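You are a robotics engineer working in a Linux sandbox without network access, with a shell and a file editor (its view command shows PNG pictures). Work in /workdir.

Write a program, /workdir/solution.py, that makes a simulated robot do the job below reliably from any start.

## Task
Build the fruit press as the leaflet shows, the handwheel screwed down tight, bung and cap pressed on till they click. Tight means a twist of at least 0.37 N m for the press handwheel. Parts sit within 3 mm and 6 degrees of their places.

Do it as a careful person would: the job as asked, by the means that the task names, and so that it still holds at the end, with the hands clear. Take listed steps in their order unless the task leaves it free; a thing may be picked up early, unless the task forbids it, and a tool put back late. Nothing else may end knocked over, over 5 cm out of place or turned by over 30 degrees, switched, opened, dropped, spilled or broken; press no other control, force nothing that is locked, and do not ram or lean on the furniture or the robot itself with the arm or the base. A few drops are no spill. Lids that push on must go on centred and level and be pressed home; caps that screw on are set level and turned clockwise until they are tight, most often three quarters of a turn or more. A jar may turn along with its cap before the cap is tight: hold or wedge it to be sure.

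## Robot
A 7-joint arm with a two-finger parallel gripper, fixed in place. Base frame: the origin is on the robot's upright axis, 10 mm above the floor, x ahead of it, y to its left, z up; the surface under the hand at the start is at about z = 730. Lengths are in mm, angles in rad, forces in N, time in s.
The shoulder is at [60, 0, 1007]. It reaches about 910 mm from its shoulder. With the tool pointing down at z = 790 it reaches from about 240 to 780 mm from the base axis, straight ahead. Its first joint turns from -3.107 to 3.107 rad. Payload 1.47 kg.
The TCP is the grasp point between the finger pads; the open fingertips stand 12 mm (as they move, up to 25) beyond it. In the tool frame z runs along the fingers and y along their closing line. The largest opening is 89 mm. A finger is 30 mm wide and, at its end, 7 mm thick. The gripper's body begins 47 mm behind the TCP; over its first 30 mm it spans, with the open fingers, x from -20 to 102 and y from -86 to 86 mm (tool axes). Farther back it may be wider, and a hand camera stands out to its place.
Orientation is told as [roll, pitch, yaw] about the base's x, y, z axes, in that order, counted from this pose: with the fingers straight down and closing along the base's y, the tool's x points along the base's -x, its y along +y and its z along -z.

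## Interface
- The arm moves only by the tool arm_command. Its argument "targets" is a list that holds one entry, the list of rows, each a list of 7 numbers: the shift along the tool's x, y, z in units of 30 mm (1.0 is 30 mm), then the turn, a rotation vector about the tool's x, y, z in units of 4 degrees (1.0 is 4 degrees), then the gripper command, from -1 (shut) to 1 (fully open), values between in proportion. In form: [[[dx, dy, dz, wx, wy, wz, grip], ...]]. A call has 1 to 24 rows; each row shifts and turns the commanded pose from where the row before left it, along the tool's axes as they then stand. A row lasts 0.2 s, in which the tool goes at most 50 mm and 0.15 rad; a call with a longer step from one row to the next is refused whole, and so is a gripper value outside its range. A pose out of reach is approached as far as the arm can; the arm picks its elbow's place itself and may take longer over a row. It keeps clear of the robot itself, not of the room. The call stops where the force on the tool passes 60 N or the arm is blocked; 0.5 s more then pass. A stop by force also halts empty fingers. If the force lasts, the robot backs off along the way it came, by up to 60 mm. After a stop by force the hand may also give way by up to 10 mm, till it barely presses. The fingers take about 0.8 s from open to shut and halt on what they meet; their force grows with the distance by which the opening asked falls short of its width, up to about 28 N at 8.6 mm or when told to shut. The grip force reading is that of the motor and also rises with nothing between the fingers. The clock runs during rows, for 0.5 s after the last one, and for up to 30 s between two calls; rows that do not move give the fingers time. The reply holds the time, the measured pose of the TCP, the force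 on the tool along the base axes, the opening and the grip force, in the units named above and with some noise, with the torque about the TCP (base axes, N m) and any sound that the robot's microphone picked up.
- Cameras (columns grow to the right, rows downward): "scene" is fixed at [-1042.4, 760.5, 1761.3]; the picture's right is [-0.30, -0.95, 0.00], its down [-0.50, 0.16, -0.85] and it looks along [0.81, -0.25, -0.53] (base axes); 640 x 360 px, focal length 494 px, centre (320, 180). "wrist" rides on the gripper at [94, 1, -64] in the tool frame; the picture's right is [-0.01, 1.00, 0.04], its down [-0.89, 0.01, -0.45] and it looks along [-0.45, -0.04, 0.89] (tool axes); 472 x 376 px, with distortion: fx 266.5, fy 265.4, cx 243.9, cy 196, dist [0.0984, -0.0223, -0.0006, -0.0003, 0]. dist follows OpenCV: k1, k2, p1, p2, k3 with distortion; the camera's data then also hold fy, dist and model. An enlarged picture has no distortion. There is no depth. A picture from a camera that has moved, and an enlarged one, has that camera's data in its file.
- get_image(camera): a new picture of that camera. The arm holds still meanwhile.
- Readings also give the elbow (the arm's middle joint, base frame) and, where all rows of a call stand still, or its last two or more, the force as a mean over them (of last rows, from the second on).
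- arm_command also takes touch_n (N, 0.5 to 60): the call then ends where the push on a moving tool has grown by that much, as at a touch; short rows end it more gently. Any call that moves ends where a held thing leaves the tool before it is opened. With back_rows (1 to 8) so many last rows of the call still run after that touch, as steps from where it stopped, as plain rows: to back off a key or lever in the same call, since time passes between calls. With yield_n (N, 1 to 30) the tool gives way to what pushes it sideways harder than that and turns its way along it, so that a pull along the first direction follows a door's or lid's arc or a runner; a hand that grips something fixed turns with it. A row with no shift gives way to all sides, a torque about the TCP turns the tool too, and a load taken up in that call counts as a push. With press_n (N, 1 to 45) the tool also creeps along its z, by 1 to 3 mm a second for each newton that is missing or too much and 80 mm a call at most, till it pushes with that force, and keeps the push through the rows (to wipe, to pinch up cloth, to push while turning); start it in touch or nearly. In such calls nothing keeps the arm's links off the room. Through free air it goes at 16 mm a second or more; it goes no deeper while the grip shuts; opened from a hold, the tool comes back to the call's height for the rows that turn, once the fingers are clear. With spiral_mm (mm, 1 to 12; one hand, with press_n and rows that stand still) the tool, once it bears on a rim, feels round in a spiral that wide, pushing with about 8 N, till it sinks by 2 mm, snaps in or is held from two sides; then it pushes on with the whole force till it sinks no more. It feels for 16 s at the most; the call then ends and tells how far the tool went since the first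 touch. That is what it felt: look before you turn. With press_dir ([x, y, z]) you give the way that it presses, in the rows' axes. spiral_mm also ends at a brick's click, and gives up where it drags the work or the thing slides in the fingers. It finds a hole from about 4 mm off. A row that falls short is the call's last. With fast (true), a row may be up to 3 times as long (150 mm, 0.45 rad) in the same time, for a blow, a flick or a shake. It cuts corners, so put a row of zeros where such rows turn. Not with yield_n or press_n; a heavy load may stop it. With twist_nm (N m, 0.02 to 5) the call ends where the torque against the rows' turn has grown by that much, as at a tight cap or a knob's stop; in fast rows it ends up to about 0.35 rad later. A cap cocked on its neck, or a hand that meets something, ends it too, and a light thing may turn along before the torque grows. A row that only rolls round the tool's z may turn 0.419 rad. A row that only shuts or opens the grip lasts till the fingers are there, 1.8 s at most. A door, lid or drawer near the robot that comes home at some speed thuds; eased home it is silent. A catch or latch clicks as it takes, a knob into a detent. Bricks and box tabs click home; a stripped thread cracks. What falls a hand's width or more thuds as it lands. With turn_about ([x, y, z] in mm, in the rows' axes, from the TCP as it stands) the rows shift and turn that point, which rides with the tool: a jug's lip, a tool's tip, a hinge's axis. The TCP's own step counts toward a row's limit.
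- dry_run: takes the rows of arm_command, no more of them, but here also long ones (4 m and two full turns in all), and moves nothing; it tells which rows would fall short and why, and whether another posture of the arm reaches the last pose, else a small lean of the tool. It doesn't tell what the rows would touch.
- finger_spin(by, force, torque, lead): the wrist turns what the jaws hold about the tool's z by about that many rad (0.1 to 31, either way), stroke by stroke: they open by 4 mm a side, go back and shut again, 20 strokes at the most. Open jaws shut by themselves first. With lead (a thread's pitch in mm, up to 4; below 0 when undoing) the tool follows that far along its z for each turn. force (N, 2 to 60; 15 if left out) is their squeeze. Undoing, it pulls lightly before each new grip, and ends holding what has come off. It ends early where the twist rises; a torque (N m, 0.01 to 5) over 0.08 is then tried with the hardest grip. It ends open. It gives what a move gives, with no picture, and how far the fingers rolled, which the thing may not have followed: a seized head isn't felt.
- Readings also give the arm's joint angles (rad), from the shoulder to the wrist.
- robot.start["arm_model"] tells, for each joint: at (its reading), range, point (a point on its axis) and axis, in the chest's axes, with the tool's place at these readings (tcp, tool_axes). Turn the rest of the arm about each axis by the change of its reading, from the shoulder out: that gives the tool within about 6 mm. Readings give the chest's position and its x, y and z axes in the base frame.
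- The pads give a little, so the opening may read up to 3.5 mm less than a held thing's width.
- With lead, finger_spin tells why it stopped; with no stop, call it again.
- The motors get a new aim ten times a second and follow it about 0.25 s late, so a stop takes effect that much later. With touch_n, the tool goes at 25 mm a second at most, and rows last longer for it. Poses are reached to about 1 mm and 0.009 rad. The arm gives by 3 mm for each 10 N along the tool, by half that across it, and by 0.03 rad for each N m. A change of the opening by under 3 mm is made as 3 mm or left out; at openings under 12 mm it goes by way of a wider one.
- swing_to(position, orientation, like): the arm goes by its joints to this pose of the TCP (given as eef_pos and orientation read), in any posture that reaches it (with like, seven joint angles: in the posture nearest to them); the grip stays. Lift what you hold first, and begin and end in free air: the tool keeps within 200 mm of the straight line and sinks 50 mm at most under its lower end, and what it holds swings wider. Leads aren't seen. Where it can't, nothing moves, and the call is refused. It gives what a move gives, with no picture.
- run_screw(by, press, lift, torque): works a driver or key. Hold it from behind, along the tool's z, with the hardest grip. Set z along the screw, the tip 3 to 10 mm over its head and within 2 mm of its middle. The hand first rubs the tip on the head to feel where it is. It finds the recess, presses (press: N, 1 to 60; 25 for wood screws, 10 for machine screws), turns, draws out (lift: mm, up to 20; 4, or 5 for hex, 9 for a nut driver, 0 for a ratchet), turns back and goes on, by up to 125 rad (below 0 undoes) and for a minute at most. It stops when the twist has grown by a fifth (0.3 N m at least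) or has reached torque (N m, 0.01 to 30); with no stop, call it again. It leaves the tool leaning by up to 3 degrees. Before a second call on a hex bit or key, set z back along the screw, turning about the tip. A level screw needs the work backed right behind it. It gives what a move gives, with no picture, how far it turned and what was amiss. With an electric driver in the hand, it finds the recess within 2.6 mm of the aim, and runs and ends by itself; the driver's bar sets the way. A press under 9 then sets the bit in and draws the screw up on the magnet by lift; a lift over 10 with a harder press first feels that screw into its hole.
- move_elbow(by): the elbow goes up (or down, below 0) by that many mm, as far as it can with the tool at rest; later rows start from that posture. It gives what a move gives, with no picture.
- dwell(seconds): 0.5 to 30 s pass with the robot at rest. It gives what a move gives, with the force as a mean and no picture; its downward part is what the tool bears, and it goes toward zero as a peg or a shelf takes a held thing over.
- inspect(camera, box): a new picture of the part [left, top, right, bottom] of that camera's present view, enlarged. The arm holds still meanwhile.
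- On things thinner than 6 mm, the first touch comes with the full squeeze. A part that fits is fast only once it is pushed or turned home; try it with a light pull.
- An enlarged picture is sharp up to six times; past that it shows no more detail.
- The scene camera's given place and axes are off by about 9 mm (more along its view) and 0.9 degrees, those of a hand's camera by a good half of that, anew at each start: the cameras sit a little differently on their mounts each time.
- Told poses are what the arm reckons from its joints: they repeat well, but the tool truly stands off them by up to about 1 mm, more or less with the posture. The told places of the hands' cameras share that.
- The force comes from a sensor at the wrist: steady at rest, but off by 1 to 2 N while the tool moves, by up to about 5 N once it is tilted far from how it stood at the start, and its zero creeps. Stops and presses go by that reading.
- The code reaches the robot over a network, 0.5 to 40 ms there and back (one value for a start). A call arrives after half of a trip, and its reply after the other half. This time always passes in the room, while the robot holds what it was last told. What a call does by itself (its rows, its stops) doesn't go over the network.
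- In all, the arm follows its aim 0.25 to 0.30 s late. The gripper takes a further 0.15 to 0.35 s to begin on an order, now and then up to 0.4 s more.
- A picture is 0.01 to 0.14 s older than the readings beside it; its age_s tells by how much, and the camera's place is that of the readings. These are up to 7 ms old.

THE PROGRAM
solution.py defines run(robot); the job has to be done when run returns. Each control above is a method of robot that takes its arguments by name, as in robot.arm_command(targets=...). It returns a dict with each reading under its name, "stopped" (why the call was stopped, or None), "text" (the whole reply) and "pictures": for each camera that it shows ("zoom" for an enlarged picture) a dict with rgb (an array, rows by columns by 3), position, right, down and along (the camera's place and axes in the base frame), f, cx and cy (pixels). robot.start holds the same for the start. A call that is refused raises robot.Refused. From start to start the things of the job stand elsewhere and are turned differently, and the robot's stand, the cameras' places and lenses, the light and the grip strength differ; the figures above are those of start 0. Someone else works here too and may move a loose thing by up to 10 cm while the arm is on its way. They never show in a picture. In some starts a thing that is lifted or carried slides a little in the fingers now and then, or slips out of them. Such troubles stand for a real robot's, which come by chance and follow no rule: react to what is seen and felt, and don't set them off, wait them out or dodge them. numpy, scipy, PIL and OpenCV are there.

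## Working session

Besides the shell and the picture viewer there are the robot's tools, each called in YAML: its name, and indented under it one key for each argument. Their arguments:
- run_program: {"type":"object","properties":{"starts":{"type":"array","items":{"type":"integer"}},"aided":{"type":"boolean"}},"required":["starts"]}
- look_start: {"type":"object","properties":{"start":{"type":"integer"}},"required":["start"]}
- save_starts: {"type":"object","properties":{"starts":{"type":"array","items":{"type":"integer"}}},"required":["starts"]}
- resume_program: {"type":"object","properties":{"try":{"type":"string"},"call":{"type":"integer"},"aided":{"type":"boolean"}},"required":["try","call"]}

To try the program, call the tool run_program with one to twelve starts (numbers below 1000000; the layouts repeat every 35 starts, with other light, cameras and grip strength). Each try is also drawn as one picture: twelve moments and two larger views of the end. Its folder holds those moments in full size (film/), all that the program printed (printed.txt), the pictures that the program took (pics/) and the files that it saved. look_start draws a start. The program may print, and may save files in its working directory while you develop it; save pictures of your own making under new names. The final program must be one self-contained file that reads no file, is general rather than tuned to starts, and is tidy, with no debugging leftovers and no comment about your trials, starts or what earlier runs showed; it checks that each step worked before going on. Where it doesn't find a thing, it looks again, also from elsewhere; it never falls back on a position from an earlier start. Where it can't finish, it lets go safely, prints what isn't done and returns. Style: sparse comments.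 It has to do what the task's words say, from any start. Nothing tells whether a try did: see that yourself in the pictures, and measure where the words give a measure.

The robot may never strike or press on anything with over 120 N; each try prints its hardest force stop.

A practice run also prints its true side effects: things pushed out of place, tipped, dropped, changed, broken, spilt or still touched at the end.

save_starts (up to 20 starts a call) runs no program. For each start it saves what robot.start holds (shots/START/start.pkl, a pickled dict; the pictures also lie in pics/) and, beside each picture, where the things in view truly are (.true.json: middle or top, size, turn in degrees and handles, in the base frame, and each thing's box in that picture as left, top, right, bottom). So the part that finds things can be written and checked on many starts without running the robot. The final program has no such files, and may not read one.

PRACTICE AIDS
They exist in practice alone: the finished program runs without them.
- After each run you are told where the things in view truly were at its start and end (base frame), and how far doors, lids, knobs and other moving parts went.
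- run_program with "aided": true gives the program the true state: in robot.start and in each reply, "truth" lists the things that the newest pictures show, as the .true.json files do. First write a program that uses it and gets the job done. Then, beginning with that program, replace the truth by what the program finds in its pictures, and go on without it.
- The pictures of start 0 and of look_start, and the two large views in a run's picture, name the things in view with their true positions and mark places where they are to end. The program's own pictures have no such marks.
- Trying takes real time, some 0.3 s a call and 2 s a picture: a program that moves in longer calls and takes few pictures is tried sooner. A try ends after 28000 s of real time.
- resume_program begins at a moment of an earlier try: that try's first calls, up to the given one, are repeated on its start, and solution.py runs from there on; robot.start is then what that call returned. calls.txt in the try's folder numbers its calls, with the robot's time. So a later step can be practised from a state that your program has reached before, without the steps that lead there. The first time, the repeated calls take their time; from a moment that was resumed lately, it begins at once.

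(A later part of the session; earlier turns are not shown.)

```bash
cd /workdir; cat dev/src/a_geom.py dev/src/b_arm.py dev/src/c_view.py dev/src/d_solids.py
```

```text
"""Builds the fruit press: bung, grid, staves, hoop, plate, blocks, thrust ring, handwheel, cap.

Lengths are in mm, angles in rad. The hand camera is calibrated on the table's grain, every
part is found by fitting its outline, and moves are checked against a model of the table top.
"""
import collections
import contextlib
import functools
import itertools

import cv2
import numpy as np
from scipy.ndimage import maximum_filter1d
from scipy.optimize import least_squares
from scipy.spatial.transform import Rotation

UP = np.array([0.0, 0.0, 1.0])
SHOULDER = np.array([60.0, 0.0, 1007.0])
JOINT_STIFFNESS = np.array([1.5e6, 1.0e6, 0.8e6])
FINGERS_DOWN = np.diag([-1.0, 1.0, -1.0])
DEG = np.pi / 180
CORNERS = np.array(list(itertools.product((-1, 1), repeat=3)))
np.set_printoptions(suppress=True, linewidth=170, precision=1)  #dbg


class Trouble(Exception):
    """A step did not work."""


class Dropped(Trouble):
    """The held part left the fingers."""


class OutOfReach(Trouble):
    """The arm could not get there."""


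class Missing(Trouble):
    """A part is not where it was."""


class BaseMoved(Trouble):
    """The base is not where it was."""


class Unseated(Trouble):
    """A part rests on the rim of its seat."""


def unit(v):
    return v / np.maximum(np.linalg.norm(v, axis=-1, keepdims=True), 1e-9)


def wrap(angle):
    return (angle + np.pi) % (2 * np.pi) - np.pi


def heading(angle):
    return np.stack([np.cos(angle), np.sin(angle), np.zeros_like(angle, float)], -1)


def turn(vector):
    return cv2.Rodrigues(np.array(vector, float))[0]


def turn_vector(matrix):
    return Rotation.from_matrix(matrix).as_rotvec()


def yawed(angle):
    return turn([0, 0, angle])


def swing(a, b):
    """The shortest rotation vector that takes direction a to direction b."""
    axis = np.cross(a, b)
    return unit(axis) * np.arctan2(np.linalg.norm(axis), a @ b)


def azimuth(p):
    return np.arctan2(p[1] - SHOULDER[1], p[0] - SHOULDER[0])


def apart(a, b):
    return np.linalg.norm((a - b)[..., :2], axis=-1)


def polar(angle, radius, z):
    return SHOULDER * [1, 1, 0] + radius * heading(angle) + z * UP


class Pose:
    def __init__(self, p=(0, 0, 0), R=np.eye(3)):
        self.p, self.R = np.array(p, float), R

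    def __matmul__(self, other):
        if isinstance(other, Pose):
            return Pose(self @ other.p, self.R @ other.R)
        return np.asarray(other) @ self.R.T + self.p

    def __add__(self, shift):
        return Pose(self.p + shift, self.R)

    def inv(self):
        return Pose(-self.R.T @ self.p, self.R.T)

    @property
    def yaw(self):
        return np.arctan2(self.R[1, 0], self.R[0, 0])

    @property
    def tilt(self):
        return np.arccos(np.clip(self.R[2, 2], -1, 1))


def hand_axes(yaw, lean=0.0):
    """Tool axes with the camera toward yaw; a positive lean raises the camera."""
    return yawed(yaw + np.pi) @ turn([0, lean, 0]) @ FINGERS_DOWN


def to_arm_coordinates(pose):
    """Azimuth, radius, height, roll and tilt, in which straight paths avoid the wrist's stop."""
    angle, tilt = azimuth(pose.p), swing(-UP, pose.R[:, 2])
    roll = wrap(Pose(R=turn(-tilt) @ pose.R).yaw - angle)
    return np.r_[angle, apart(pose.p, SHOULDER), pose.p[2], roll, (yawed(-angle) @ tilt)[:2]]


def from_arm_coordinates(c):
    return Pose(polar(*c[:3]), turn(yawed(c[0]) @ [c[4], c[5], 0]) @ hand_axes(c[0] + c[3]))


def wrist_centre(pose):
    flange = pose.p - 247 * pose.R[:, 2]
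    across = heading(azimuth(flange) + np.pi / 2)
    return flange - 76 * unit(np.cross(pose.R[:, 2], across))


def stretch(pose):
    return np.linalg.norm(wrist_centre(pose) - SHOULDER)


def in_reach(pose):
    return 200 < stretch(pose) < 640 and apart(wrist_centre(pose), SHOULDER) > 180 and abs(to_arm_coordinates(pose)[3]) < 2.55


def within_reach(c):
    """The pose at these arm coordinates, moved in or out as far as the arm needs."""
    for _ in range(60):
        pose = from_arm_coordinates(c)
        far, near = stretch(pose) > 642, apart(wrist_centre(pose), SHOULDER) < 180
        if not far and not near:
            break
        c[1] += -5 if far else 5
    return pose


def upright_posture(pose):
    """Rough joint angles that reach the pose with the elbow straight up."""
    upper, fore, upper_bend, fore_bend = 297.7, 351.2, 0.177, 0.2225
    wrist, c = wrist_centre(pose) - SHOULDER, to_arm_coordinates(pose)
    span = min(np.linalg.norm(wrist), upper + fore - 1)
    shoulder = (np.arctan2(np.hypot(*wrist[:2]), wrist[2]) - upper_bend
                - np.arccos((upper ** 2 + span ** 2 - fore ** 2) / (2 * upper * span)))
    elbow = np.arccos((span ** 2 - upper ** 2 - fore ** 2) / (2 * upper * fore)) + upper_bend + fore_bend
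    return np.array([np.arctan2(wrist[1], wrist[0]), shoulder, 0, elbow, 0, np.pi - shoulder - elbow + c[5], -c[3]])
class Arm:
    """Turns poses into rows, and keeps an estimate of the pose that the arm was last told."""

    def __init__(self, robot):
        self.robot = robot
        self.grip = 1.0
        self.heard = ""
        self.read(robot.start)
        self.resync()

    def read(self, reply):
        self.reply = reply
        axes = Rotation.from_euler("xyz", reply["orientation"]).as_matrix() @ FINGERS_DOWN
        self.pose = Pose(reply["eef_pos"], axes)
        self.width, self.twist = reply["width"], reply["moment"][2]
        self.force = np.array(reply.get("mean force", reply["ft_force"]))
        self.heard += reply.get("heard") or ""
        if reply.get("stopped") and "as was asked" not in reply["stopped"]: print("   STOPPED", reply["t"], reply["stopped"][:90], self.pose.p, [f.name for f in traceback.extract_stack()[-6:-1]])  #dbg
        if reply.get("heard"): print("   heard", reply["heard"], reply["t"])  #dbg
        return reply

    def resync(self):
        self.aim, self.shift_doubt, self.turn_doubt = self.pose, 1.0, 1.0

    def rows(self, poses, step, angle):
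        rows, at = [], self.aim
        for pose in poses:
            shift, spin = pose.p - at.p, turn_vector(at.R.T @ pose.R)
            n = int(max(np.linalg.norm(shift) / step, np.linalg.norm(spin) / angle)) + 1
            for k in range(n):
                along = (at.R @ turn(spin * k / n)).T @ shift / n
                rows.append(np.r_[along / 30, spin / n / (4 * DEG), self.grip].tolist())
            at = pose
        return rows

    def can_follow(self, poses):
        picks = np.unique(np.linspace(0, len(poses) - 1, 24).round().astype(int))
        try:
            reply = self.robot.dry_run(targets=[self.rows([poses[k] for k in picks], 4000, 7)])
        except self.robot.Refused:
            return False
        text = reply["text"]
        if "would fall short" in text: print("   dry", text[text.find("("):][:130])  #dbg
        return "would fall short" not in text or ("joint 1 at" in text and "another posture" in text)

    def send(self, rows, **options):
        """Runs rows and returns why they stopped, if they did."""
        for k in range(0, len(rows), 24):
            reply = self.read(self.robot.arm_command(targets=[rows[k:k + 24]], **options))
            why = reply["stopped"]
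            if why and "left the tool" in why:
                self.resync()
                raise Dropped("it slipped out of the fingers")
            if why or "out of reach" in reply["text"]:
                return why or "out of reach"
        return None

    def follow(self, poses, step=30.0):
        """Moves through free air."""
        way = np.linalg.norm(poses[-1].p - self.aim.p)
        why = self.send(self.rows(poses, step, 0.14))
        if why:
            self.resync()
            print("   follow stopped:", self.reply["text"][:400])  #dbg
            raise (Trouble if "force" in why else OutOfReach)(why)
        goal = poses[-1]
        self.shift_doubt += self.turn_doubt * (way / 150) ** 2 + 0.02
        self.turn_doubt += 0.01
        self.shift_doubt += 10 * (np.linalg.norm(self.pose.p - goal.p) > 2.5)
        self.turn_doubt += 10 * (np.linalg.norm(turn_vector(self.pose.R @ goal.R.T)) > 0.02)
        self.shift_doubt /= 1 + self.shift_doubt
        self.turn_doubt /= 1 + self.turn_doubt
        self.aim = Pose(goal.p + self.shift_doubt * (self.pose.p - goal.p),
                        turn(self.turn_doubt * turn_vector(self.pose.R @ goal.R.T)) @ goal.R)

    def straighten(self):
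        """Brings the elbow upright while the tool stays put."""
        angles = Rotation.from_matrix(self.aim.R @ FINGERS_DOWN).as_euler("xyz")
        try:
            self.read(self.robot.swing_to(position=self.aim.p.tolist(), orientation=angles.tolist(),
                                          like=upright_posture(self.aim).tolist()))
        except self.robot.Refused:
            return
        self.resync()

    def lift_elbow(self):
        with contextlib.suppress(self.robot.Refused):
            self.read(self.robot.move_elbow(by=200))

    def feel(self, shift, force, step=4.9):
        """Moves straight until the push grows by force; tells whether it touched."""
        start, way = self.aim, unit(shift)
        why = self.send(self.rows([start + shift], step, 1), touch_n=force)
        self.aim = start + (way * ((self.pose.p - start.p) @ way) if why else shift)
        if why and "as much as was asked" not in why:
            self.resync()
            raise Trouble(why)
        return bool(why)

    def press(self, force, rows=4, roll=0.0):
        """Pushes straight down with that force, aiming inward by as much as the joints give outward."""
        across = heading(azimuth(self.pose.p) + np.pi / 2)
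        levers = np.cross(across, self.pose.p - [SHOULDER, self.reply["elbow"], wrist_centre(self.pose)])
        way = -unit(levers.T @ (levers[:, 2] / JOINT_STIFFNESS) + 0.3 * UP)
        self.send([[0, 0, 0, 0, 0, float(roll / rows / (4 * DEG)), self.grip]] * rows,
                  press_n=float(np.clip(-way[2] * force, 1, 45)), press_dir=(way @ self.aim.R).tolist())
        self.resync_loaded()

    def resync_loaded(self):
        self.resync()
        self.aim, self.shift_doubt = self.pose + -self.force * [0.25, 0.25, 0.45], 10.0

    def ease(self):
        """Takes a push back."""
        for _ in range(4):
            self.press(1)
            if self.force[2] < 5:
                break

    def jaws(self, opening):
        self.grip = float(np.clip(opening / 44.5 - 1, -1, 1))
        self.read(self.robot.arm_command(targets=[[[0] * 6 + [self.grip]]]))
TONE_STEPS = 10000


def camera_pose(picture):
    u, _, v = np.linalg.svd(np.array([picture["right"], picture["down"], picture["along"]]).T)
    return Pose(picture["position"], u @ v)


class View:
    """An undistorted picture with its camera."""

    def __init__(self, picture, correction):
        self.rgb = picture["rgb"]  #dbg
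        self.f, self.centre = picture["f"], np.array([picture["cx"], picture["cy"]]) - 0.5
        self.told = camera_pose(picture)
        self.camera = self.told @ correction
        self.packed = np.uint16(TONE_STEPS * np.log(blur(np.float32(picture["rgb"]), 0.8) + 20))
        self.clear = np.zeros(self.packed.shape[:2], np.uint8)
        self.clear[2:-2, 2:-2] = 1

    def project(self, points):
        c = (points - self.camera.p) @ self.camera.R
        return c[..., :2] / np.maximum(c[..., 2:], 1.0) * self.f + self.centre

    def at_pixels(self, uv):
        """Log colours at a 2-D array of pixels, and where these are usable."""
        uv = uv.astype(np.float32)
        return (np.float32(cv2.remap(self.packed, uv, None, cv2.INTER_LINEAR, borderMode=cv2.BORDER_REPLICATE)) / TONE_STEPS,
                cv2.remap(self.clear, uv, None, cv2.INTER_NEAREST) > 0)

    def sample(self, points):
        return self.at_pixels(self.project(points))

    def hide(self, corners):
        outline = cv2.convexHull(self.project(corners).clip(-2e4, 2e4).astype(np.int32))
        cv2.fillConvexPoly(self.clear, outline, 0)


class HandCamera:
    def __init__(self, arm):
        self.arm = arm
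        self.lens = arm.robot.start["pictures"]["wrist"]
        self.told_mount = arm.pose.inv() @ camera_pose(self.lens)
        self.correction = Pose()

    @property
    def mount(self):
        return self.told_mount @ self.correction

    def standpoint(self, target, distance, roll, slant=0.0):
        """The tool pose that shows target clear of the fingers, slant away from straight down."""
        axes = hand_axes(azimuth(target) + roll, 0.3 + slant)
        ray = np.array([-np.sin(0.3), 0, np.cos(0.3)])
        return Pose(target - axes @ (self.mount.p + distance * ray), axes)

    def take(self, box=(0, 0, 1, 1)):
        height, width = self.lens["rgb"].shape[:2]
        box = (np.clip(box, 0, 1) * [width, height, width, height]).round().astype(int).tolist()
        picture = self.arm.robot.inspect(camera="wrist", box=box)["pictures"]["zoom"]
        view = View(picture, self.correction)
        view.tool = view.told @ self.told_mount.inv()
        for solid in finger_solids(self.arm.width):
            view.hide(view.tool @ solid.corners(1.0 if self.correction.p.any() else 7.0))
        return view

    def zoom(self, target, radius):
        c = (self.arm.pose @ self.mount).inv() @ target
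        size = np.array(self.lens["rgb"].shape[1::-1])
        depth = max(c[2], 30.0)
        half = max(self.lens["f"] * radius * np.linalg.norm(c) / depth ** 2, 31)
        middle = c[:2] / depth * self.lens["f"] + [self.lens["cx"], self.lens["cy"]]
        middle = np.clip(middle, 20, size - 20)
        return self.take(np.r_[(middle - half) / size, (middle + half) / size])


def level_grid(low, high, pitch, z):
    x, y = np.meshgrid(np.arange(low[0], high[0], pitch), np.arange(low[1], high[1], pitch))
    return np.dstack([x, y, np.full_like(x, z)])


def blur(image, sigma):
    return cv2.GaussianBlur(image, (0, 0), sigma)


def grain_matches(views, centre, z, search):
    """Pairs of camera rays that show the same patch of the table."""
    pitch, half = 1.3, 12
    reach = half + search
    grid = level_grid(centre - 340, centre + 340, pitch, z)
    grains = []
    for view in views:
        tone, usable = view.sample(grid)
        band = blur(tone.mean(2), 0.6) - blur(tone.mean(2), 3)
        usable = cv2.erode(usable.astype(np.uint8), np.ones((2 * half + 3,) * 2, np.uint8))
        usable = np.pad(usable[reach:-reach, reach:-reach], reach)
        grains.append((band / np.sqrt(blur(band * band, 4) + 1e-4), usable))
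    matches = []
    for i, (a, usable) in enumerate(grains):
        spots = cv2.goodFeaturesToTrack(a, 90, 0.05, 18, mask=usable, blockSize=15)
        for x, y in [] if spots is None else spots[:, 0].astype(int):
            patch = a[y - half:y + half + 1, x - half:x + half + 1]
            for j, (b, seen) in enumerate(grains):
                if i == j or not seen[y, x]:
                    continue
                window = b[y - reach:y + reach + 1, x - reach:x + reach + 1]
                score = cv2.matchTemplate(window, patch, cv2.TM_CCOEFF_NORMED)
                _, best, _, (u, v) = cv2.minMaxLoc(score)
                if best < 0.65 or min(u, v) == 0 or max(u, v) == 2 * search:
                    continue
                before, after = score[[v, v - 1], [u - 1, u]], score[[v, v + 1], [u + 1, u]]
                peak = [u, v] + (after - before) / (4 * best - 2 * (after + before) + 1e-9)
                other = grid[y, x] + pitch * np.r_[peak - search, 0]
                matches.append([i, j, *(views[i].camera.inv() @ grid[y, x]), *(views[j].camera.inv() @ other)])
    return np.array(matches)


def calibrate(views, centre, z):
    """The camera's true seat on the hand and the table's height, from overlapping views."""
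    told_p, told_R = np.array([v.told.p for v in views]), np.array([v.told.R for v in views])
    x = guess = np.r_[np.zeros(6), z]
    spread = np.array([5, 5, 5, 0.01, 0.01, 0.01, 20])

    def gaps(x):
        places, axes = told_p + told_R @ x[:3], told_R @ turn(x[3:6])
        hits, heights = [], 0
        for side in (0, 1):
            k = matches[:, side].astype(int)
            rays = np.einsum("nij,nj->ni", axes[k], matches[:, 2 + 3 * side:5 + 3 * side])
            hits.append(places[k, :2] + rays[:, :2] * (x[6] - places[k, 2:]) / rays[:, 2:])
            heights = heights + places[k, 2:] - x[6]
        return np.r_[((hits[0] - hits[1]) * 800 / heights).ravel(), (x - guess) / spread]

    for search, tolerances in ((22, (6, 1.5)), (6, (0.8,)), (3, (0.4,))):
        matches = grain_matches(views, centre, x[6], search)
        if len(matches) < 60:
            raise Trouble("the table shows too little to calibrate the camera")
        for tolerance in tolerances:
            x = least_squares(gaps, x, loss="cauchy", f_scale=tolerance, x_scale=spread).x
        correction = Pose(x[:3], turn(x[3:6]))
        for view in views:
            view.camera = view.told @ correction
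    print("cal", len(matches), x * [1, 1, 1, 1e3, 1e3, 1e3, 1], round(np.median(abs(gaps(x))), 2))  #dbg
    return correction, x[6]


def redness(tone):
    return tone[..., 0] - tone[..., 1]


def reddest_disc(views, z):
    """Roughly where the press's tray is."""
    grid = level_grid([-300, -950], [1000, 950], 5.0, z)
    total, count = 0, 1e-3
    for view in views:
        tone, usable = view.sample(grid)
        if usable.any():
            red = redness(tone) - np.median(redness(tone)[usable])
            total, count = total + usable * red.clip(0, 0.7), count + usable
    disc = cv2.getStructuringElement(cv2.MORPH_ELLIPSE, (43, 43)).astype(float)
    score = cv2.filter2D(total / count, -1, disc / disc.sum())
    score[abs(apart(grid, SHOULDER) - 550) > 300] = 0
    x, y = cv2.minMaxLoc(score)[3]
    return grid[y, x]
class Box:
    def __init__(self, low, high):
        self.middle = (np.array(low, float) + high) / 2
        self.half = abs(self.middle - low)

    def corners(self, grow=0.0):
        return self.middle + (self.half + grow) * CORNERS

    def distance(self, points):
        d = abs(points - self.middle) - self.half
        return np.linalg.norm(d.clip(0), axis=-1) + d.max(-1).clip(None, 0)

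    def surface(self, spacing):
        steps = [np.linspace(-1, 1, int(2 * half / spacing) + 2) for half in self.half]
        lattice = np.array(list(itertools.product(*steps)))
        return self.middle + self.half * lattice[abs(lattice).max(1) == 1]

    def edges(self, eye, spacing):
        """Rows of point and direction along the edges."""
        rows = []
        for axis, along in enumerate(np.eye(3)):
            starts = self.corners()[CORNERS[:, axis] < 0]
            length = 2 * self.half[axis]
            points = (starts[:, None] + fractions(length, spacing) * length * along).reshape(-1, 3)
            rows.append(np.hstack([points, 0 * points + along]))
        return np.vstack(rows)


class Tube:
    def __init__(self, outer, inner, bottom, top):
        self.outer, self.inner, self.bottom, self.top = outer, inner, bottom, top

    def distance(self, points):
        r, z = np.hypot(points[..., 0], points[..., 1]), points[..., 2]
        across = np.maximum(r - self.outer, self.inner - r) if self.inner else r - self.outer
        along = np.maximum(z - self.top, self.bottom - z)
        return np.hypot(across.clip(0), along.clip(0)) + np.maximum(across, along).clip(None, 0)

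    def edges(self, eye, spacing):
        rows = []
        for r, z in itertools.product({self.outer, self.inner} - {0}, (self.bottom, self.top)):
            a = 2 * np.pi * fractions(2 * np.pi * r, spacing)[:, 0]
            rows.append(np.c_[r * heading(a) + z * UP, heading(a + np.pi / 2)])
        if np.hypot(*eye[:2]) > self.outer:
            z = self.bottom + (self.top - self.bottom) * fractions(self.top - self.bottom, spacing)
            for side in (-1, 1):
                a = np.arctan2(eye[1], eye[0]) + side * np.arccos(self.outer / np.hypot(*eye[:2]))
                rows.append(np.c_[self.outer * heading(a) + z * UP, 0 * z + UP])
        return np.vstack(rows)


class Copies:
    """A solid put at a pose, and repeated evenly round the z axis."""

    def __init__(self, solid, pose=Pose(), count=1):
        self.solid, self.pose, self.count = solid, pose, count

    def distance(self, points):
        if self.count > 1:
            angle = wrap(np.arctan2(points[..., 1], points[..., 0]) * self.count) / self.count
            points = np.hypot(points[..., :1], points[..., 1:2]) * heading(angle) + points * UP
        return self.solid.distance(self.pose.inv() @ points)

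    def edges(self, eye, spacing):
        rows = []
        for k in range(self.count):
            pose = Pose(R=yawed(2 * np.pi * k / self.count)) @ self.pose
            own = self.solid.edges(pose.inv() @ eye, spacing)
            rows.append(np.c_[pose @ own[:, :3], own[:, 3:] @ pose.R.T])
        return np.vstack(rows)


def fractions(length, spacing):
    n = int(length / spacing) + 1
    return (np.arange(n)[:, None] + 0.5) / n


# Shapes at the kit's nominal size; the true size is measured on the base.
FLOOR, SOCKET_TOP, DRAIN_TOP, HOOP_SEAT, STAVE_TOP, SPINDLE_TOP = 33.0, 47.0, 42.7, 105.5, 123.0, 188.0
SOCKET_RADIUS, DRAIN_RADIUS = 57.0, 84.0
RACK_SLOTS = [np.array([x, y, 6.0]) for x in (-84, -42, 0, 42, 84) for y in (-32, 32)]
STAVE = Box([-4.7, -13.7, 0.3], [4.7, 13.7, 89.7])
RACK = Box([-105, -64, 0], [105, 64, 22])
SHAPES = {
    "base": [Tube(106.6, 100.7, 28, 51.5), Tube(103, 0, 29, FLOOR), Tube(6, 0, 30, 186.6), Tube(4.6, 0, 180, SPINDLE_TOP),
             Copies(Tube(11.1, 8.55, 30, DRAIN_TOP), Pose([DRAIN_RADIUS, 0, 0])),
             *[Copies(Box([x0, y0, 30], [x1, y1, SOCKET_TOP]), count=10) for x0, x1, y0, y1 in
               ((62.8, 67.2, -8.7, 8.7), (47, 51.4, -8.7, 8.7), (53, 61, 14.9, 17.3), (53, 61, -17.3, -14.9))]],
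    "bung": [Tube(10.35, 0, 9, 36), Tube(8, 0, 1.2, 38), Tube(6.8, 0, 0, 5)],
    "drain grid": [Tube(43.5, 9, 0, 2.6), Tube(11.8, 7, 0, 16)],
    "stave": [STAVE],
    "hoop": [Tube(65.5, 54.7, 17.5, 20.5), Tube(69, 65, 0, 18)],
    "pressing plate": [Tube(48, 12, 0, 13), Tube(17.4, 6.7, 0, 60)],
    "block": [Tube(25.7, 6.8, 0, 20)],
    "thrust ring": [Tube(17, 6.6, 0, 8)],
    "handwheel": [Tube(14.6, 6.3, 2, 17), *[Copies(knob, Pose([21.5, 0, 0]), 6) for knob in
                                            (Tube(6.6, 0, 2.6, 15.4), Tube(4.4, 0, 0, 18))]],
    "cap": [Tube(10.8, 0, 0, 16.5), Tube(9.5, 0, 0, 18.8), Tube(1, 0, 0, 20)],
    "rack": [RACK],
    "full rack": [RACK, *[Copies(STAVE, Pose(slot)) for slot in RACK_SLOTS]],
    "leaflet": [Copies(Box([0, -240, 0], [5, 240, 340]), Pose(R=turn([0, 29 * DEG, 0]))), Box([100, -230, 0], [230, 230, 170])],
}


class Thing:
    def __init__(self, kind, pose, size):
        self.kind, self.pose, self.size = kind, pose, size
        self.solids = SHAPES[kind]
        self.frame = np.vstack([solid.edges(UP, 6.0)[:, :3] for solid in self.solids])
        self.bounds = Box(self.frame.min(0), self.frame.max(0))
        self.mapped = None, None, None
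        self.faint = False

    def copy(self, pose=None):
        return Thing(self.kind, pose or self.pose, self.size)

    def end_for_end(self):
        return self.copy(Pose(self.middle, yawed(np.pi)) @ Pose(-self.middle) @ self.pose)

    def at(self, points):
        return self.pose @ (self.size * np.asarray(points, float))

    @property
    def middle(self):
        return self.at(self.bounds.middle)

    @property
    def lying(self):
        return bool(self.pose.tilt > 0.6)

    @property
    def radius(self):
        return self.size * np.linalg.norm(self.frame - self.bounds.middle, axis=1).max()

    def distance(self, points):
        own = self.pose.inv() @ points / self.size
        return self.size * np.min([solid.distance(own) for solid in self.solids], axis=0)

    def outline(self, eye, spacing, others=()):
        """Points and directions of the edges that show from eye."""
        own_eye = self.pose.inv() @ eye / self.size
        edges = np.vstack([solid.edges(own_eye, spacing) for solid in self.solids])
        points, along = self.at(edges[:, :3]), edges[:, 3:] @ self.pose.R.T
        rays = unit(eye - points)
        shows = np.linalg.norm(np.cross(along, rays), axis=1) > 0.3
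        for thing in (self, *others):
            nearest = ((thing.middle - points) * rays).sum(1)
            miss = np.linalg.norm(points + nearest[:, None] * rays - thing.middle, axis=1)
            chord = np.sqrt((thing.radius ** 2 - miss ** 2).clip(0))
            way = (nearest - chord).clip(0)
            for k in range(30):
                live = np.flatnonzero(shows & (way < nearest + chord))
                if not len(live):
                    break
                gap = thing.distance(points[live] + way[live, None] * rays[live])
                shows[live] = gap > -0.1
                way[live] += np.maximum(gap + 0.3, 0.7 + 0.25 * k)
        return points[shows], along[shows]

    def heights(self):
        """The corner and the heights of a map of the thing from above, in cells of 1 mm."""
        if self.mapped[0] is not self.pose:
            points = self.at(self.frame)
            low, high = points.min(0), points.max(0)
            grid = level_grid((low - 20).round(), high + 20, 1.0, high[2])
            probes = grid.reshape(-1, 3)
            live = np.arange(len(probes))
            while len(live):
                gap = self.distance(probes[live])
                probes[live, 2] -= gap.clip(0)
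                probes[live[probes[live, 2] < low[2]], 2] = 0
                live = live[(gap > 0.4) & (probes[live, 2] > 0)]
            self.mapped = self.pose, grid[0, 0, :2].astype(int), grid[..., 2].astype(np.float32)
        return self.mapped[1:]


def fingertip(opening):
    """How far the fingertips stand beyond the TCP."""
    return float(np.interp(opening, [25, 50, 70, 89], [25.5, 23.3, 19.3, 12.9]))


def finger_solids(opening):
    tip, y = fingertip(opening), opening / 2
    parts = ((15, y, y + 7, tip - 18, tip), (16, y, y + 13, tip - 62, tip - 15),
             (17, y * 0.7, y + 26, tip - 75, tip - 42))
    return [Box([-x, side * y0, z0], [x, side * y1, z1]) for x, y0, y1, z0, z1 in parts for side in (-1, 1)]


@functools.lru_cache(None)
def hand_cloud(opening):
    """Points on the fingers, the gripper's body and the flange."""
    body = [Box([-21, -50, -46], [21, 50, -80]), Box([-38, -53, -100], [38, 53, -150]),
            Box([-58, -35, -73], [-20, 35, -118]), Box([-17, -opening / 2 - 40, -40], [17, opening / 2 + 40, -85]),
            Box([-48, -48, -150], [48, 48, -290])]
    return np.vstack([box.surface(4) for box in finger_solids(opening)] + [box.surface(9) for box in body])
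```

```bash
cd /workdir; cat dev/src/e_find.py dev/src/f_bench.py dev/src/g_mover.py
```

```text
class EdgeMap:
    """Edge directions on level planes over a patch of the table, fused from many views."""

    def __init__(self, views, low, high, table, pitch=1.5):
        self.grid, self.pitch, self.levels = level_grid(low, high, pitch, table), pitch, {}
        self.views, self.windows = views, []
        for view in views:
            seen = view.sample(self.grid[::8, ::8])[1] | view.sample(self.grid[::8, ::8] + 100 * UP)[1]
            x, y, w, h = 8 * np.array(cv2.boundingRect(seen.astype(np.uint8)))
            if min(w, h) > 8:
                self.windows.append((view, np.s_[y:y + h, x:x + w]))

    def level(self, z):
        """Doubled edge angles as two channels, then the colour as three."""
        if z not in self.levels:
            total = np.zeros(self.grid.shape[:2] + (6,), np.float32)
            for view, window in self.windows:
                tone, usable = view.sample(self.grid[window] + z * UP)
                gx, gy = cv2.Sobel(tone, -1, 1, 0) / 4, cv2.Sobel(tone, -1, 0, 1) / 4
                xx, yy, xy = (np.einsum("ijk,ijk->ij", a, b) for a, b in ((gx, gx), (gy, gy), (gx, gy)))
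                energy = np.maximum(xx + yy, 0.5 * cv2.dilate(xx + yy, None)) + 0.015
                usable = cv2.erode(usable.astype(np.float32), None)
                total[window] += usable[..., None] * np.dstack([(xx - yy) / energy, 2 * xy / energy, tone, usable])
            self.levels[z] = total[..., :5] / np.maximum(total[..., 5:], min(len(self.windows), 1.4) or 1)
        return self.levels[z]

    def tint(self, colour, width):
        """From 0 to 1, how far patches up to that width stand out toward a colour."""
        kernel = np.ones((int(width / self.pitch),) * 2, np.uint8)
        image = blur(self.level(12)[..., 2:] @ colour, 3 / self.pitch)
        ground = cv2.morphologyEx(image, cv2.MORPH_OPEN, kernel)
        usual = np.median([np.median(view.packed[::8, ::8] @ colour) for view in self.views]) / TONE_STEPS
        excess = image - ground - (ground - usual - 0.4).clip(0)
        return blur(excess, width / self.pitch / 14).clip(0, 1) ** 2

    def correlate(self, image, points, weights):
        cells = points[:, :2] / self.pitch
        half = int(abs(cells).max()) + 2
        x, y = (cells.round().astype(int) + half).T
        result = []
        for channel, weight in zip(cv2.split(image), weights):
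            kernel = np.zeros((2 * half + 1,) * 2, np.float32)
            np.add.at(kernel, (y, x), weight)
            result.append(cv2.filter2D(channel, -1, kernel, borderType=cv2.BORDER_CONSTANT))
        return result

    def match(self, points, along):
        """For each cell, how well an outline round the origin fits when shifted there."""
        doubled = 2 * np.arctan2(along[:, 0], -along[:, 1])
        heights, score = 3 * (points[:, 2] / 3).round(), 0
        for z in np.unique(heights):
            here = heights == z
            if here.mean() > 0.04:
                weights = np.cos(doubled[here]), np.sin(doubled[here])
                score = score + sum(self.correlate(self.level(z)[..., :2], points[here], weights))
        return score / len(points)

    def candidates(self, model, yaws, count, weight=1.0):
        """The best places and their scores for a thing that rests as the model does."""
        points, along = model.outline(1e4 * UP, self.pitch)
        best, best_yaw = np.zeros(self.grid.shape[:2]), 0
        for yaw in yaws:
            score = self.match(points @ yawed(-yaw), along @ yawed(-yaw)) * weight
            best, best_yaw = np.maximum(best, score), np.where(score > best, yaw, best_yaw)
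        found = []
        for _ in range(count):
            _, score, _, (x, y) = cv2.minMaxLoc(best)
            found.append((score, Thing(model.kind, Pose(self.grid[y, x], yawed(best_yaw[y, x])) @ model.pose, model.size)))
            cv2.circle(best, (x, y), int(15 / self.pitch), 0, -1)
        return found


def edge_profiles(thing, view, reach, others):
    """Colour steps across the thing's outline, and how shift, turn and growth move that outline."""
    points, along = thing.outline(view.camera.p, 0.7 if thing.kind == "stave" else np.clip(thing.radius / 30, 1, 2.5), others)
    rays = unit(points - view.camera.p)
    across = unit(np.cross(rays, along))
    line = points[:, None] + np.linspace(-1.2, 1.2, 49)[:, None] * reach * across[:, None]
    if not len(points):
        return np.zeros((0, 41)), np.zeros((0, 7))
    tones, usable = zip(*[view.sample(line + step * along[:, None]) for step in (-0.8, -0.4, 0, 0.4, 0.8)])
    tone = cv2.GaussianBlur(np.mean(tones, 0), (7, 1), 1.2)
    lag = int(np.clip(round(10 / reach), 1, 4))
    steps = np.linalg.norm(np.roll(tone, lag, 1) - np.roll(tone, -lag, 1), axis=2)[:, 4:-4]
    arm = points - thing.pose.p
    motion = np.c_[across, np.cross(arm, across), (arm * across).sum(1)]
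    keep = np.all(usable, axis=(0, 2))
    return steps[keep], motion[keep]


def fit(thing, views, freedom, reaches=(4, 2, 1.5), others=()):
    """Moves thing onto its edges in the views, and returns the share of its outline that shows.

    The rows of freedom are likely changes: shift, turn about the thing's origin and growth.
    """
    views = [view for view in views if view.sample(thing.at(thing.frame)[None])[1].mean() > 0.1]
    if not views:
        return 0.0
    done, support = np.zeros(len(freedom)), 0.0
    random = np.random.default_rng(0)
    for reach in reaches:
        steps, motion = map(np.vstack, zip(*[edge_profiles(thing, view, reach, others) for view in views]))
        if len(steps) < 12:
            return 0.0
        slope, rows, pitch = motion @ freedom.T, np.arange(len(steps)), reach / 20
        merit = steps / (steps.max(1, keepdims=True) + 0.08)
        merit = np.pad(merit - merit.mean(1, keepdims=True), ((0, 0), (1, 1)))
        spread = np.linalg.cholesky(np.linalg.inv(slope.T @ slope / len(slope) * (4 / reach) ** 2 + np.eye(len(done))))
        some, x = rows[::len(rows) // 700 + 1], np.zeros(len(done))
        for scale in (1, 0.5, 0.2):
            trials = np.vstack([x, x + scale * random.normal(size=(500, len(x))) @ spread.T])
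            cells = (slope[some] @ trials.T / pitch + 21.5).clip(0, 42).astype(int)
            x = trials[np.argmax(merit[some[:, None], cells].mean(0) - 0.002 * ((trials + done) ** 2).sum(1))]
        left, middle, right = steps[:, :-2], steps[:, 1:-1], steps[:, 2:]
        places = pitch * (np.arange(-19, 20) + (right - left) / np.maximum(4 * middle - 2 * (left + right), 1e-6))
        peaks = ((middle > left) & (middle >= right)) * middle / (0.5 * middle.max(1, keepdims=True) + 0.5 * middle + 0.05)
        for _ in range(6):
            near = peaks / (1 + ((places - (slope @ x)[:, None]) / (0.3 * reach)) ** 2) ** 2
            pick = near.argmax(1)
            weighted = slope.T * near[rows, pick] * 200 / len(rows)
            x = np.linalg.solve(weighted @ slope + np.eye(len(x)), weighted @ places[rows, pick] - done)
        change, done, support = x @ freedom, done + x, near[rows, pick].mean()
        thing.pose = Pose(thing.pose.p + change[:3], turn(change[3:6]) @ thing.pose.R)
        thing.size *= 1 + change[6]
    return support


def freedom(level=0.0, height=0.0, tilt=0.0, yaw=0.0, growth=0.0):
    rows = np.diag([level, level, height, tilt, tilt, yaw, growth])
    return rows[rows.any(1)]
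# The colour by which a part stands out from the table, and how wide that patch is at most.
TINTS = {"pressing plate": ((12, -12, 0), 120), "block": ((12, -12, 0), 65), "thrust ring": ((0, 5, -5), 50),
         "handwheel": ((-0.4,) * 3, 70), "bung": ((-0.35,) * 3, 45), "drain grid": ((-0.8,) * 3, 22),
         "cap": ((1.6, -1.6, 0), 36)}
SYMMETRY = {"full rack": 2, "stave": 2, "handwheel": 6}


class Relief:
    """The heights of everything on the table, grown by a margin."""

    def __init__(self, things, table, margin):
        maps = [thing.heights() for thing in things]
        corners = np.array([[0, 0]] + [corner + far for corner, patch in maps for far in (-1, np.add(patch.shape[::-1], 1))])
        self.low, self.high = corners.min(0), corners.max(0) + 1
        self.heights = np.full((self.high - self.low)[::-1], table + 1, np.float32)
        kernel = cv2.getStructuringElement(cv2.MORPH_ELLIPSE, (2 * margin + 1,) * 2)
        for corner, patch in maps:
            x, y = corner - self.low
            window = self.heights[y:y + patch.shape[0], x:x + patch.shape[1]]
            np.maximum(window, cv2.dilate(patch, kernel) + margin, out=window)

    def at(self, points):
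        cells = points[..., :2].round().astype(int).clip(self.low, self.high - 1) - self.low
        return self.heights[cells[..., 1], cells[..., 0]]

    def overlap(self, points):
        """How far the points have to rise to be clear."""
        return (self.at(points) - points[:, 2]).max()


class Bench:
    """What is known to be on the table."""

    def __init__(self):
        self.table, self.size, self.base, self.things = 740.0, 1.0, None, []

    def find_base(self, views, near):
        edges = EdgeMap(views, near - 140, near + 140, self.table)
        close = apart(edges.grid, near) < 25
        sizes = np.arange(0.88, 1.12, 0.01)
        scores = [edges.candidates(Thing("base", Pose(), size), [0], 1, close)[0][0] for size in sizes]
        model = Thing("base", Pose(), sizes[np.argmax(scores)])
        score, base = edges.candidates(model, np.arange(0, 360, 2) * DEG, 1, close)[0]
        print("   find_base %.2f" % score)  #dbg
        if score < 0.25:
            raise Trouble("the base was not found")
        fit(base, views, freedom(level=2, height=0.2, yaw=0.03, growth=0.01))
        return base

    def move_base(self, change):
        """Moves the base, and what is on it."""
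        for thing in [thing for thing in self.things if apart(thing.pose.p, self.base.pose.p) < 100 * self.size]:
            thing.pose = change @ thing.pose

    def all(self, kind):
        return [thing for thing in self.things if thing.kind == kind]

    def relief(self, margin, without=()):
        return Relief([thing for thing in self.things if thing not in without], self.table, margin)

    def room(self, grid, without):
        """How far each point of a level grid is from the nearest thing."""
        free = self.relief(1, without).at(grid) < self.table + 2
        return cv2.distanceTransform(np.uint8(free), cv2.DIST_L2, 5) * apart(grid[0, 0], grid[0, 1])

    def find_leaflet(self, views):
        """By its foot: a long step from wood to white behind the base."""
        centre = self.base.pose.p
        edges = EdgeMap(views, centre - 560, centre + 560, self.table, 3.0)
        white = edges.level(0)[..., 2:] @ np.float32([-0.5, 0, 1.5])
        seen = cv2.erode(np.float32(white > 1), np.ones((7, 7)))
        strip = np.array([[0, y, 0] for y in range(-189, 190, 3)])
        best = -np.inf, None, None
        for yaw in azimuth(centre) + np.arange(-55, 56) * DEG:
            ahead, aside, _ = np.moveaxis((edges.grid - centre) @ yawed(yaw), 2, 0)
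            taps = np.array([-7, -4, 4, 7])
            step = edges.correlate(white, taps[:, None] * heading(yaw), [np.sign(taps)])[0].clip(-1, 1) * seen
            line = edges.correlate(step, strip @ yawed(-yaw), [1 / len(strip)])[0]
            _, score, _, (x, y) = cv2.minMaxLoc(line * (abs(ahead - 215) < 110) * (abs(aside) < 200))
            if score > best[0]:
                best = score, Pose(edges.grid[y, x], yawed(yaw)), np.where(seen, step / score - 0.4, 0.01)
        _, pose, evidence = best
        along = np.arange(-300, 301, 3)
        x, y = ((pose @ (along[:, None] * [0, 1, 0]) - edges.grid[0, 0])[:, :2] / 3).round().astype(int).clip(0, len(seen) - 2).T
        total, widths = np.cumsum(evidence[y, x]), along[:, None] - along
        last, first = np.unravel_index(np.where(abs(widths - 420) < 45, total[:, None] - total, -np.inf).argmax(), widths.shape)
        self.things.append(Thing("leaflet", pose @ Pose([0, (along[first] + along[last]) / 2, 0]), (widths[last, first] + 16) / 480))

    def spot(self, kind, edges, rest=np.eye(3), height=0.0, without=()):
        """A score and the likeliest place for such a thing, where no other is known to be."""
        model = Thing(kind, Pose(R=rest), self.size)
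        model.pose += UP * (height - model.at(model.frame)[:, 2].min()) - model.middle * [1, 1, 0]
        narrow, wide = np.sort(np.ptp(model.at(model.frame)[:, :2], axis=0))
        weight = (self.room(edges.grid, without) > 0.42 * narrow) & (abs(apart(edges.grid, SHOULDER) - 580) < 370)
        if kind in TINTS:
            weight = weight * edges.tint(*TINTS[kind])
        span = 2 * np.pi / (1 if model.lying else SYMMETRY.get(kind, 360))
        found = []
        for score, thing in edges.candidates(model, np.arange(0, span, min(0.26, 16 / wide)), 3, weight):
            for twin in [thing] + model.lying * [thing.end_for_end()]:
                found.append((score * fit(twin, edges.views, freedom(level=3, yaw=0.1)), twin))
        return max(found, key=lambda entry: entry[0])
BALL = unit(Box([-1, -1, -1], [1, 1, 0]).surface(0.3))


class Mover:
    """Takes the hand from place to place, clear of what is on the table."""

    def __init__(self, robot):
        self.arm = Arm(robot)
        self.camera = HandCamera(self.arm)
        self.bench = Bench()
        self.held, self.hold = None, None
        housing = self.camera.mount @ Box([-25, -22, -26], [25, 22, 4]).surface(8)
        bracket = np.linspace([30, 0, -118], self.camera.mount @ [0, 0, -20], 8)[:, None] + CORNERS * [8, 6, 8]
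        self.camera_cloud = np.vstack([housing, *bracket])

    def cloud(self, pose, *openings):
        """Points on the hand, its camera, the wrist and the near end of the forearm."""
        wrist, posture = wrist_centre(pose), upright_posture(pose)
        elbow = SHOULDER + 298 * yawed(posture[0]) @ turn([0, posture[1] + 0.177, 0]) @ UP
        joints = np.vstack([np.linspace(pose @ [0, 0, -247], wrist, 3), np.linspace(wrist, elbow, 8)[1:4]])
        hand = np.vstack([self.camera_cloud] + [hand_cloud(round(opening)) for opening in openings])
        return np.vstack([pose @ hand, *(joints[:, None] + 58 * BALL)])

    def straight_path(self, goal):
        a, b = to_arm_coordinates(self.arm.aim), to_arm_coordinates(goal)
        d = b - a
        steps = max(np.hypot(d[0] * max(a[1], b[1]), d[1]) / 30, np.linalg.norm([d[0] + d[3], d[4], d[5]]) / 0.125)
        return np.linspace(a, b, 3 * int(steps) + 4)

    def can_reach(self, goal):
        return self.arm.can_follow([within_reach(c) for c in self.straight_path(goal + 60 * UP)[3::3]] + [goal])

    def route(self, goal, openings):
        """Poses from above here to above the goal, as low as is safe."""
        path, relief = self.straight_path(goal), self.bench.relief(12, [self.held])
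        for _ in range(2):
            for c in path:
                pose = within_reach(c)
                c[2] += max(0, relief.overlap(np.vstack([self.cloud(pose, *openings), pose @ self.load()])))
        z = maximum_filter1d(path[:, 2], 7)
        path[:, 2] = np.minimum(np.maximum.accumulate(z), np.maximum.accumulate(z[::-1])[::-1])
        return [within_reach(c) for c in path[::3]]

    def rise(self, height):
        arm = self.arm
        if height > 2:
            arm.follow([within_reach(to_arm_coordinates(arm.aim + UP * height * k / 3)) for k in (1, 2, 3)], 18)

    def load(self):
        return self.hold @ (self.held.size * self.held.frame) if self.held else np.zeros((0, 3))

    def untwist(self):
        """Straightens the arm's posture, well above everything since the tool sways meanwhile."""
        arm, bench = self.arm, self.bench
        points = np.vstack([self.cloud(arm.aim, arm.width), arm.aim @ self.load()])
        print("   untwist", arm.reply["joint angles"])  #dbg
        height = arm.aim.p[2] + 50 + max(bench.relief(18, [self.held]).overlap(points), bench.table + 200 - points[:, 2].min())
        for _ in range(3):
            try:
                self.rise(height - arm.aim.p[2])
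            except OutOfReach:
                arm.lift_elbow()
        if arm.aim.p[2] > height - 50:
            arm.straighten()

    def go_neutral(self):
        """Takes up a plain posture high over the table."""
        self.untwist()
        angle = azimuth(self.arm.aim.p)
        self.go(Pose(polar(angle, 450, self.bench.table + 340), hand_axes(angle)))
        self.arm.straighten()

    def go(self, goal, opening=None):
        """Rises, crosses and comes down to the goal."""
        arm = self.arm
        if abs(arm.reply["joint angles"][2]) > 1.2 or abs(arm.reply["joint angles"][4]) > 2:
            self.untwist()
        for tries_left in (2, 1, 0):
            poses = self.route(goal, [arm.width] if opening is None else np.linspace(arm.width, opening, 3))
            try:
                self.rise(poses[0].p[2] - arm.aim.p[2])
                if opening is not None:
                    arm.grip = opening / 44.5 - 1
                arm.follow(poses[1:], 34)
                break
            except OutOfReach:
                if not tries_left:
                    raise
                self.untwist()
        if apart(poses[-1].p, arm.aim.p) > 3:
            arm.follow(poses[-1:], 16)
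        if np.linalg.norm(poses[-1].p - goal.p) > 0.3:
            arm.follow([goal], 16)

    def standpoints(self, target, distance, angles):
        """Goes to one viewpoint after another, leaving out those that are out of reach."""
        relief = self.bench.relief(12, [self.held])
        for roll, slant in angles:
            pose = within_reach(to_arm_coordinates(self.camera.standpoint(target, distance, roll, slant)))
            pose += UP * max(0, relief.overlap(self.cloud(pose, 89)))
            if self.can_reach(pose):
                self.go(pose, 89)
                yield pose

    def size_up_base(self):
        """Finds the base from the fixed camera, or else by a sweep of the hand camera."""
        rim = self.bench.table + 45
        self.arm.follow([self.arm.aim + UP * max(0, rim + 325 - self.arm.aim.p[2])])
        self.arm.straighten()
        scene = View(self.arm.robot.get_image(camera="scene")["pictures"]["scene"], Pose())
        try:
            return self.survey(reddest_disc([scene], rim))
        except Trouble:
            self.go_neutral()
            return self.survey(reddest_disc(self.scan(0.0, 80 * DEG), rim))

    def survey(self, centre):
        """Calibrates the hand camera on the table round the base, and returns views of the whole table."""
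        bench, camera = self.bench, self.camera
        behind = Pose(centre * [1, 1, 0] + bench.table * UP, yawed(azimuth(centre))) @ Pose([110, 0, 0])
        bench.things = [Thing("leaflet", behind, 1.1)]
        wide, close = [], []
        for _ in self.standpoints(centre, 380, [(2.2, 0), (1.1, 0.35), (0, 0), (0, 0.3), (-1.1, 0.35), (-2.2, 0), (-1.5, -0.35)]):
            wide.append(camera.take())
            close.append(camera.zoom(centre, 130))
        tiles = self.scan(azimuth(centre), 65 * DEG)
        camera.correction, bench.table = calibrate(wide + tiles, centre, bench.table)
        for view in close:
            view.camera = view.told @ camera.correction
        bench.base = bench.find_base(close, reddest_disc(wide, bench.table + 45))
        bench.size, bench.things = bench.base.size, [bench.base]
        bench.find_leaflet(wide + tiles)
        return tiles

    def scan(self, middle, half_angle):
        tiles = []
        left, right = np.clip([middle + half_angle, middle - half_angle], -2.1, 1.8)
        for angle in np.linspace(left, right, int((left - right) / 0.22) + 1):
            pose = Pose(polar(angle + 0.12, 560, self.bench.table + 400), hand_axes(angle + 0.12 - np.pi / 2, 0.2))
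            try:
                self.go(pose, 89)
            except OutOfReach:
                continue
            tiles += [self.camera.take((0, 0, 0.55, 0.55)), self.camera.take((0.45, 0, 1, 0.55))]
        return tiles
```

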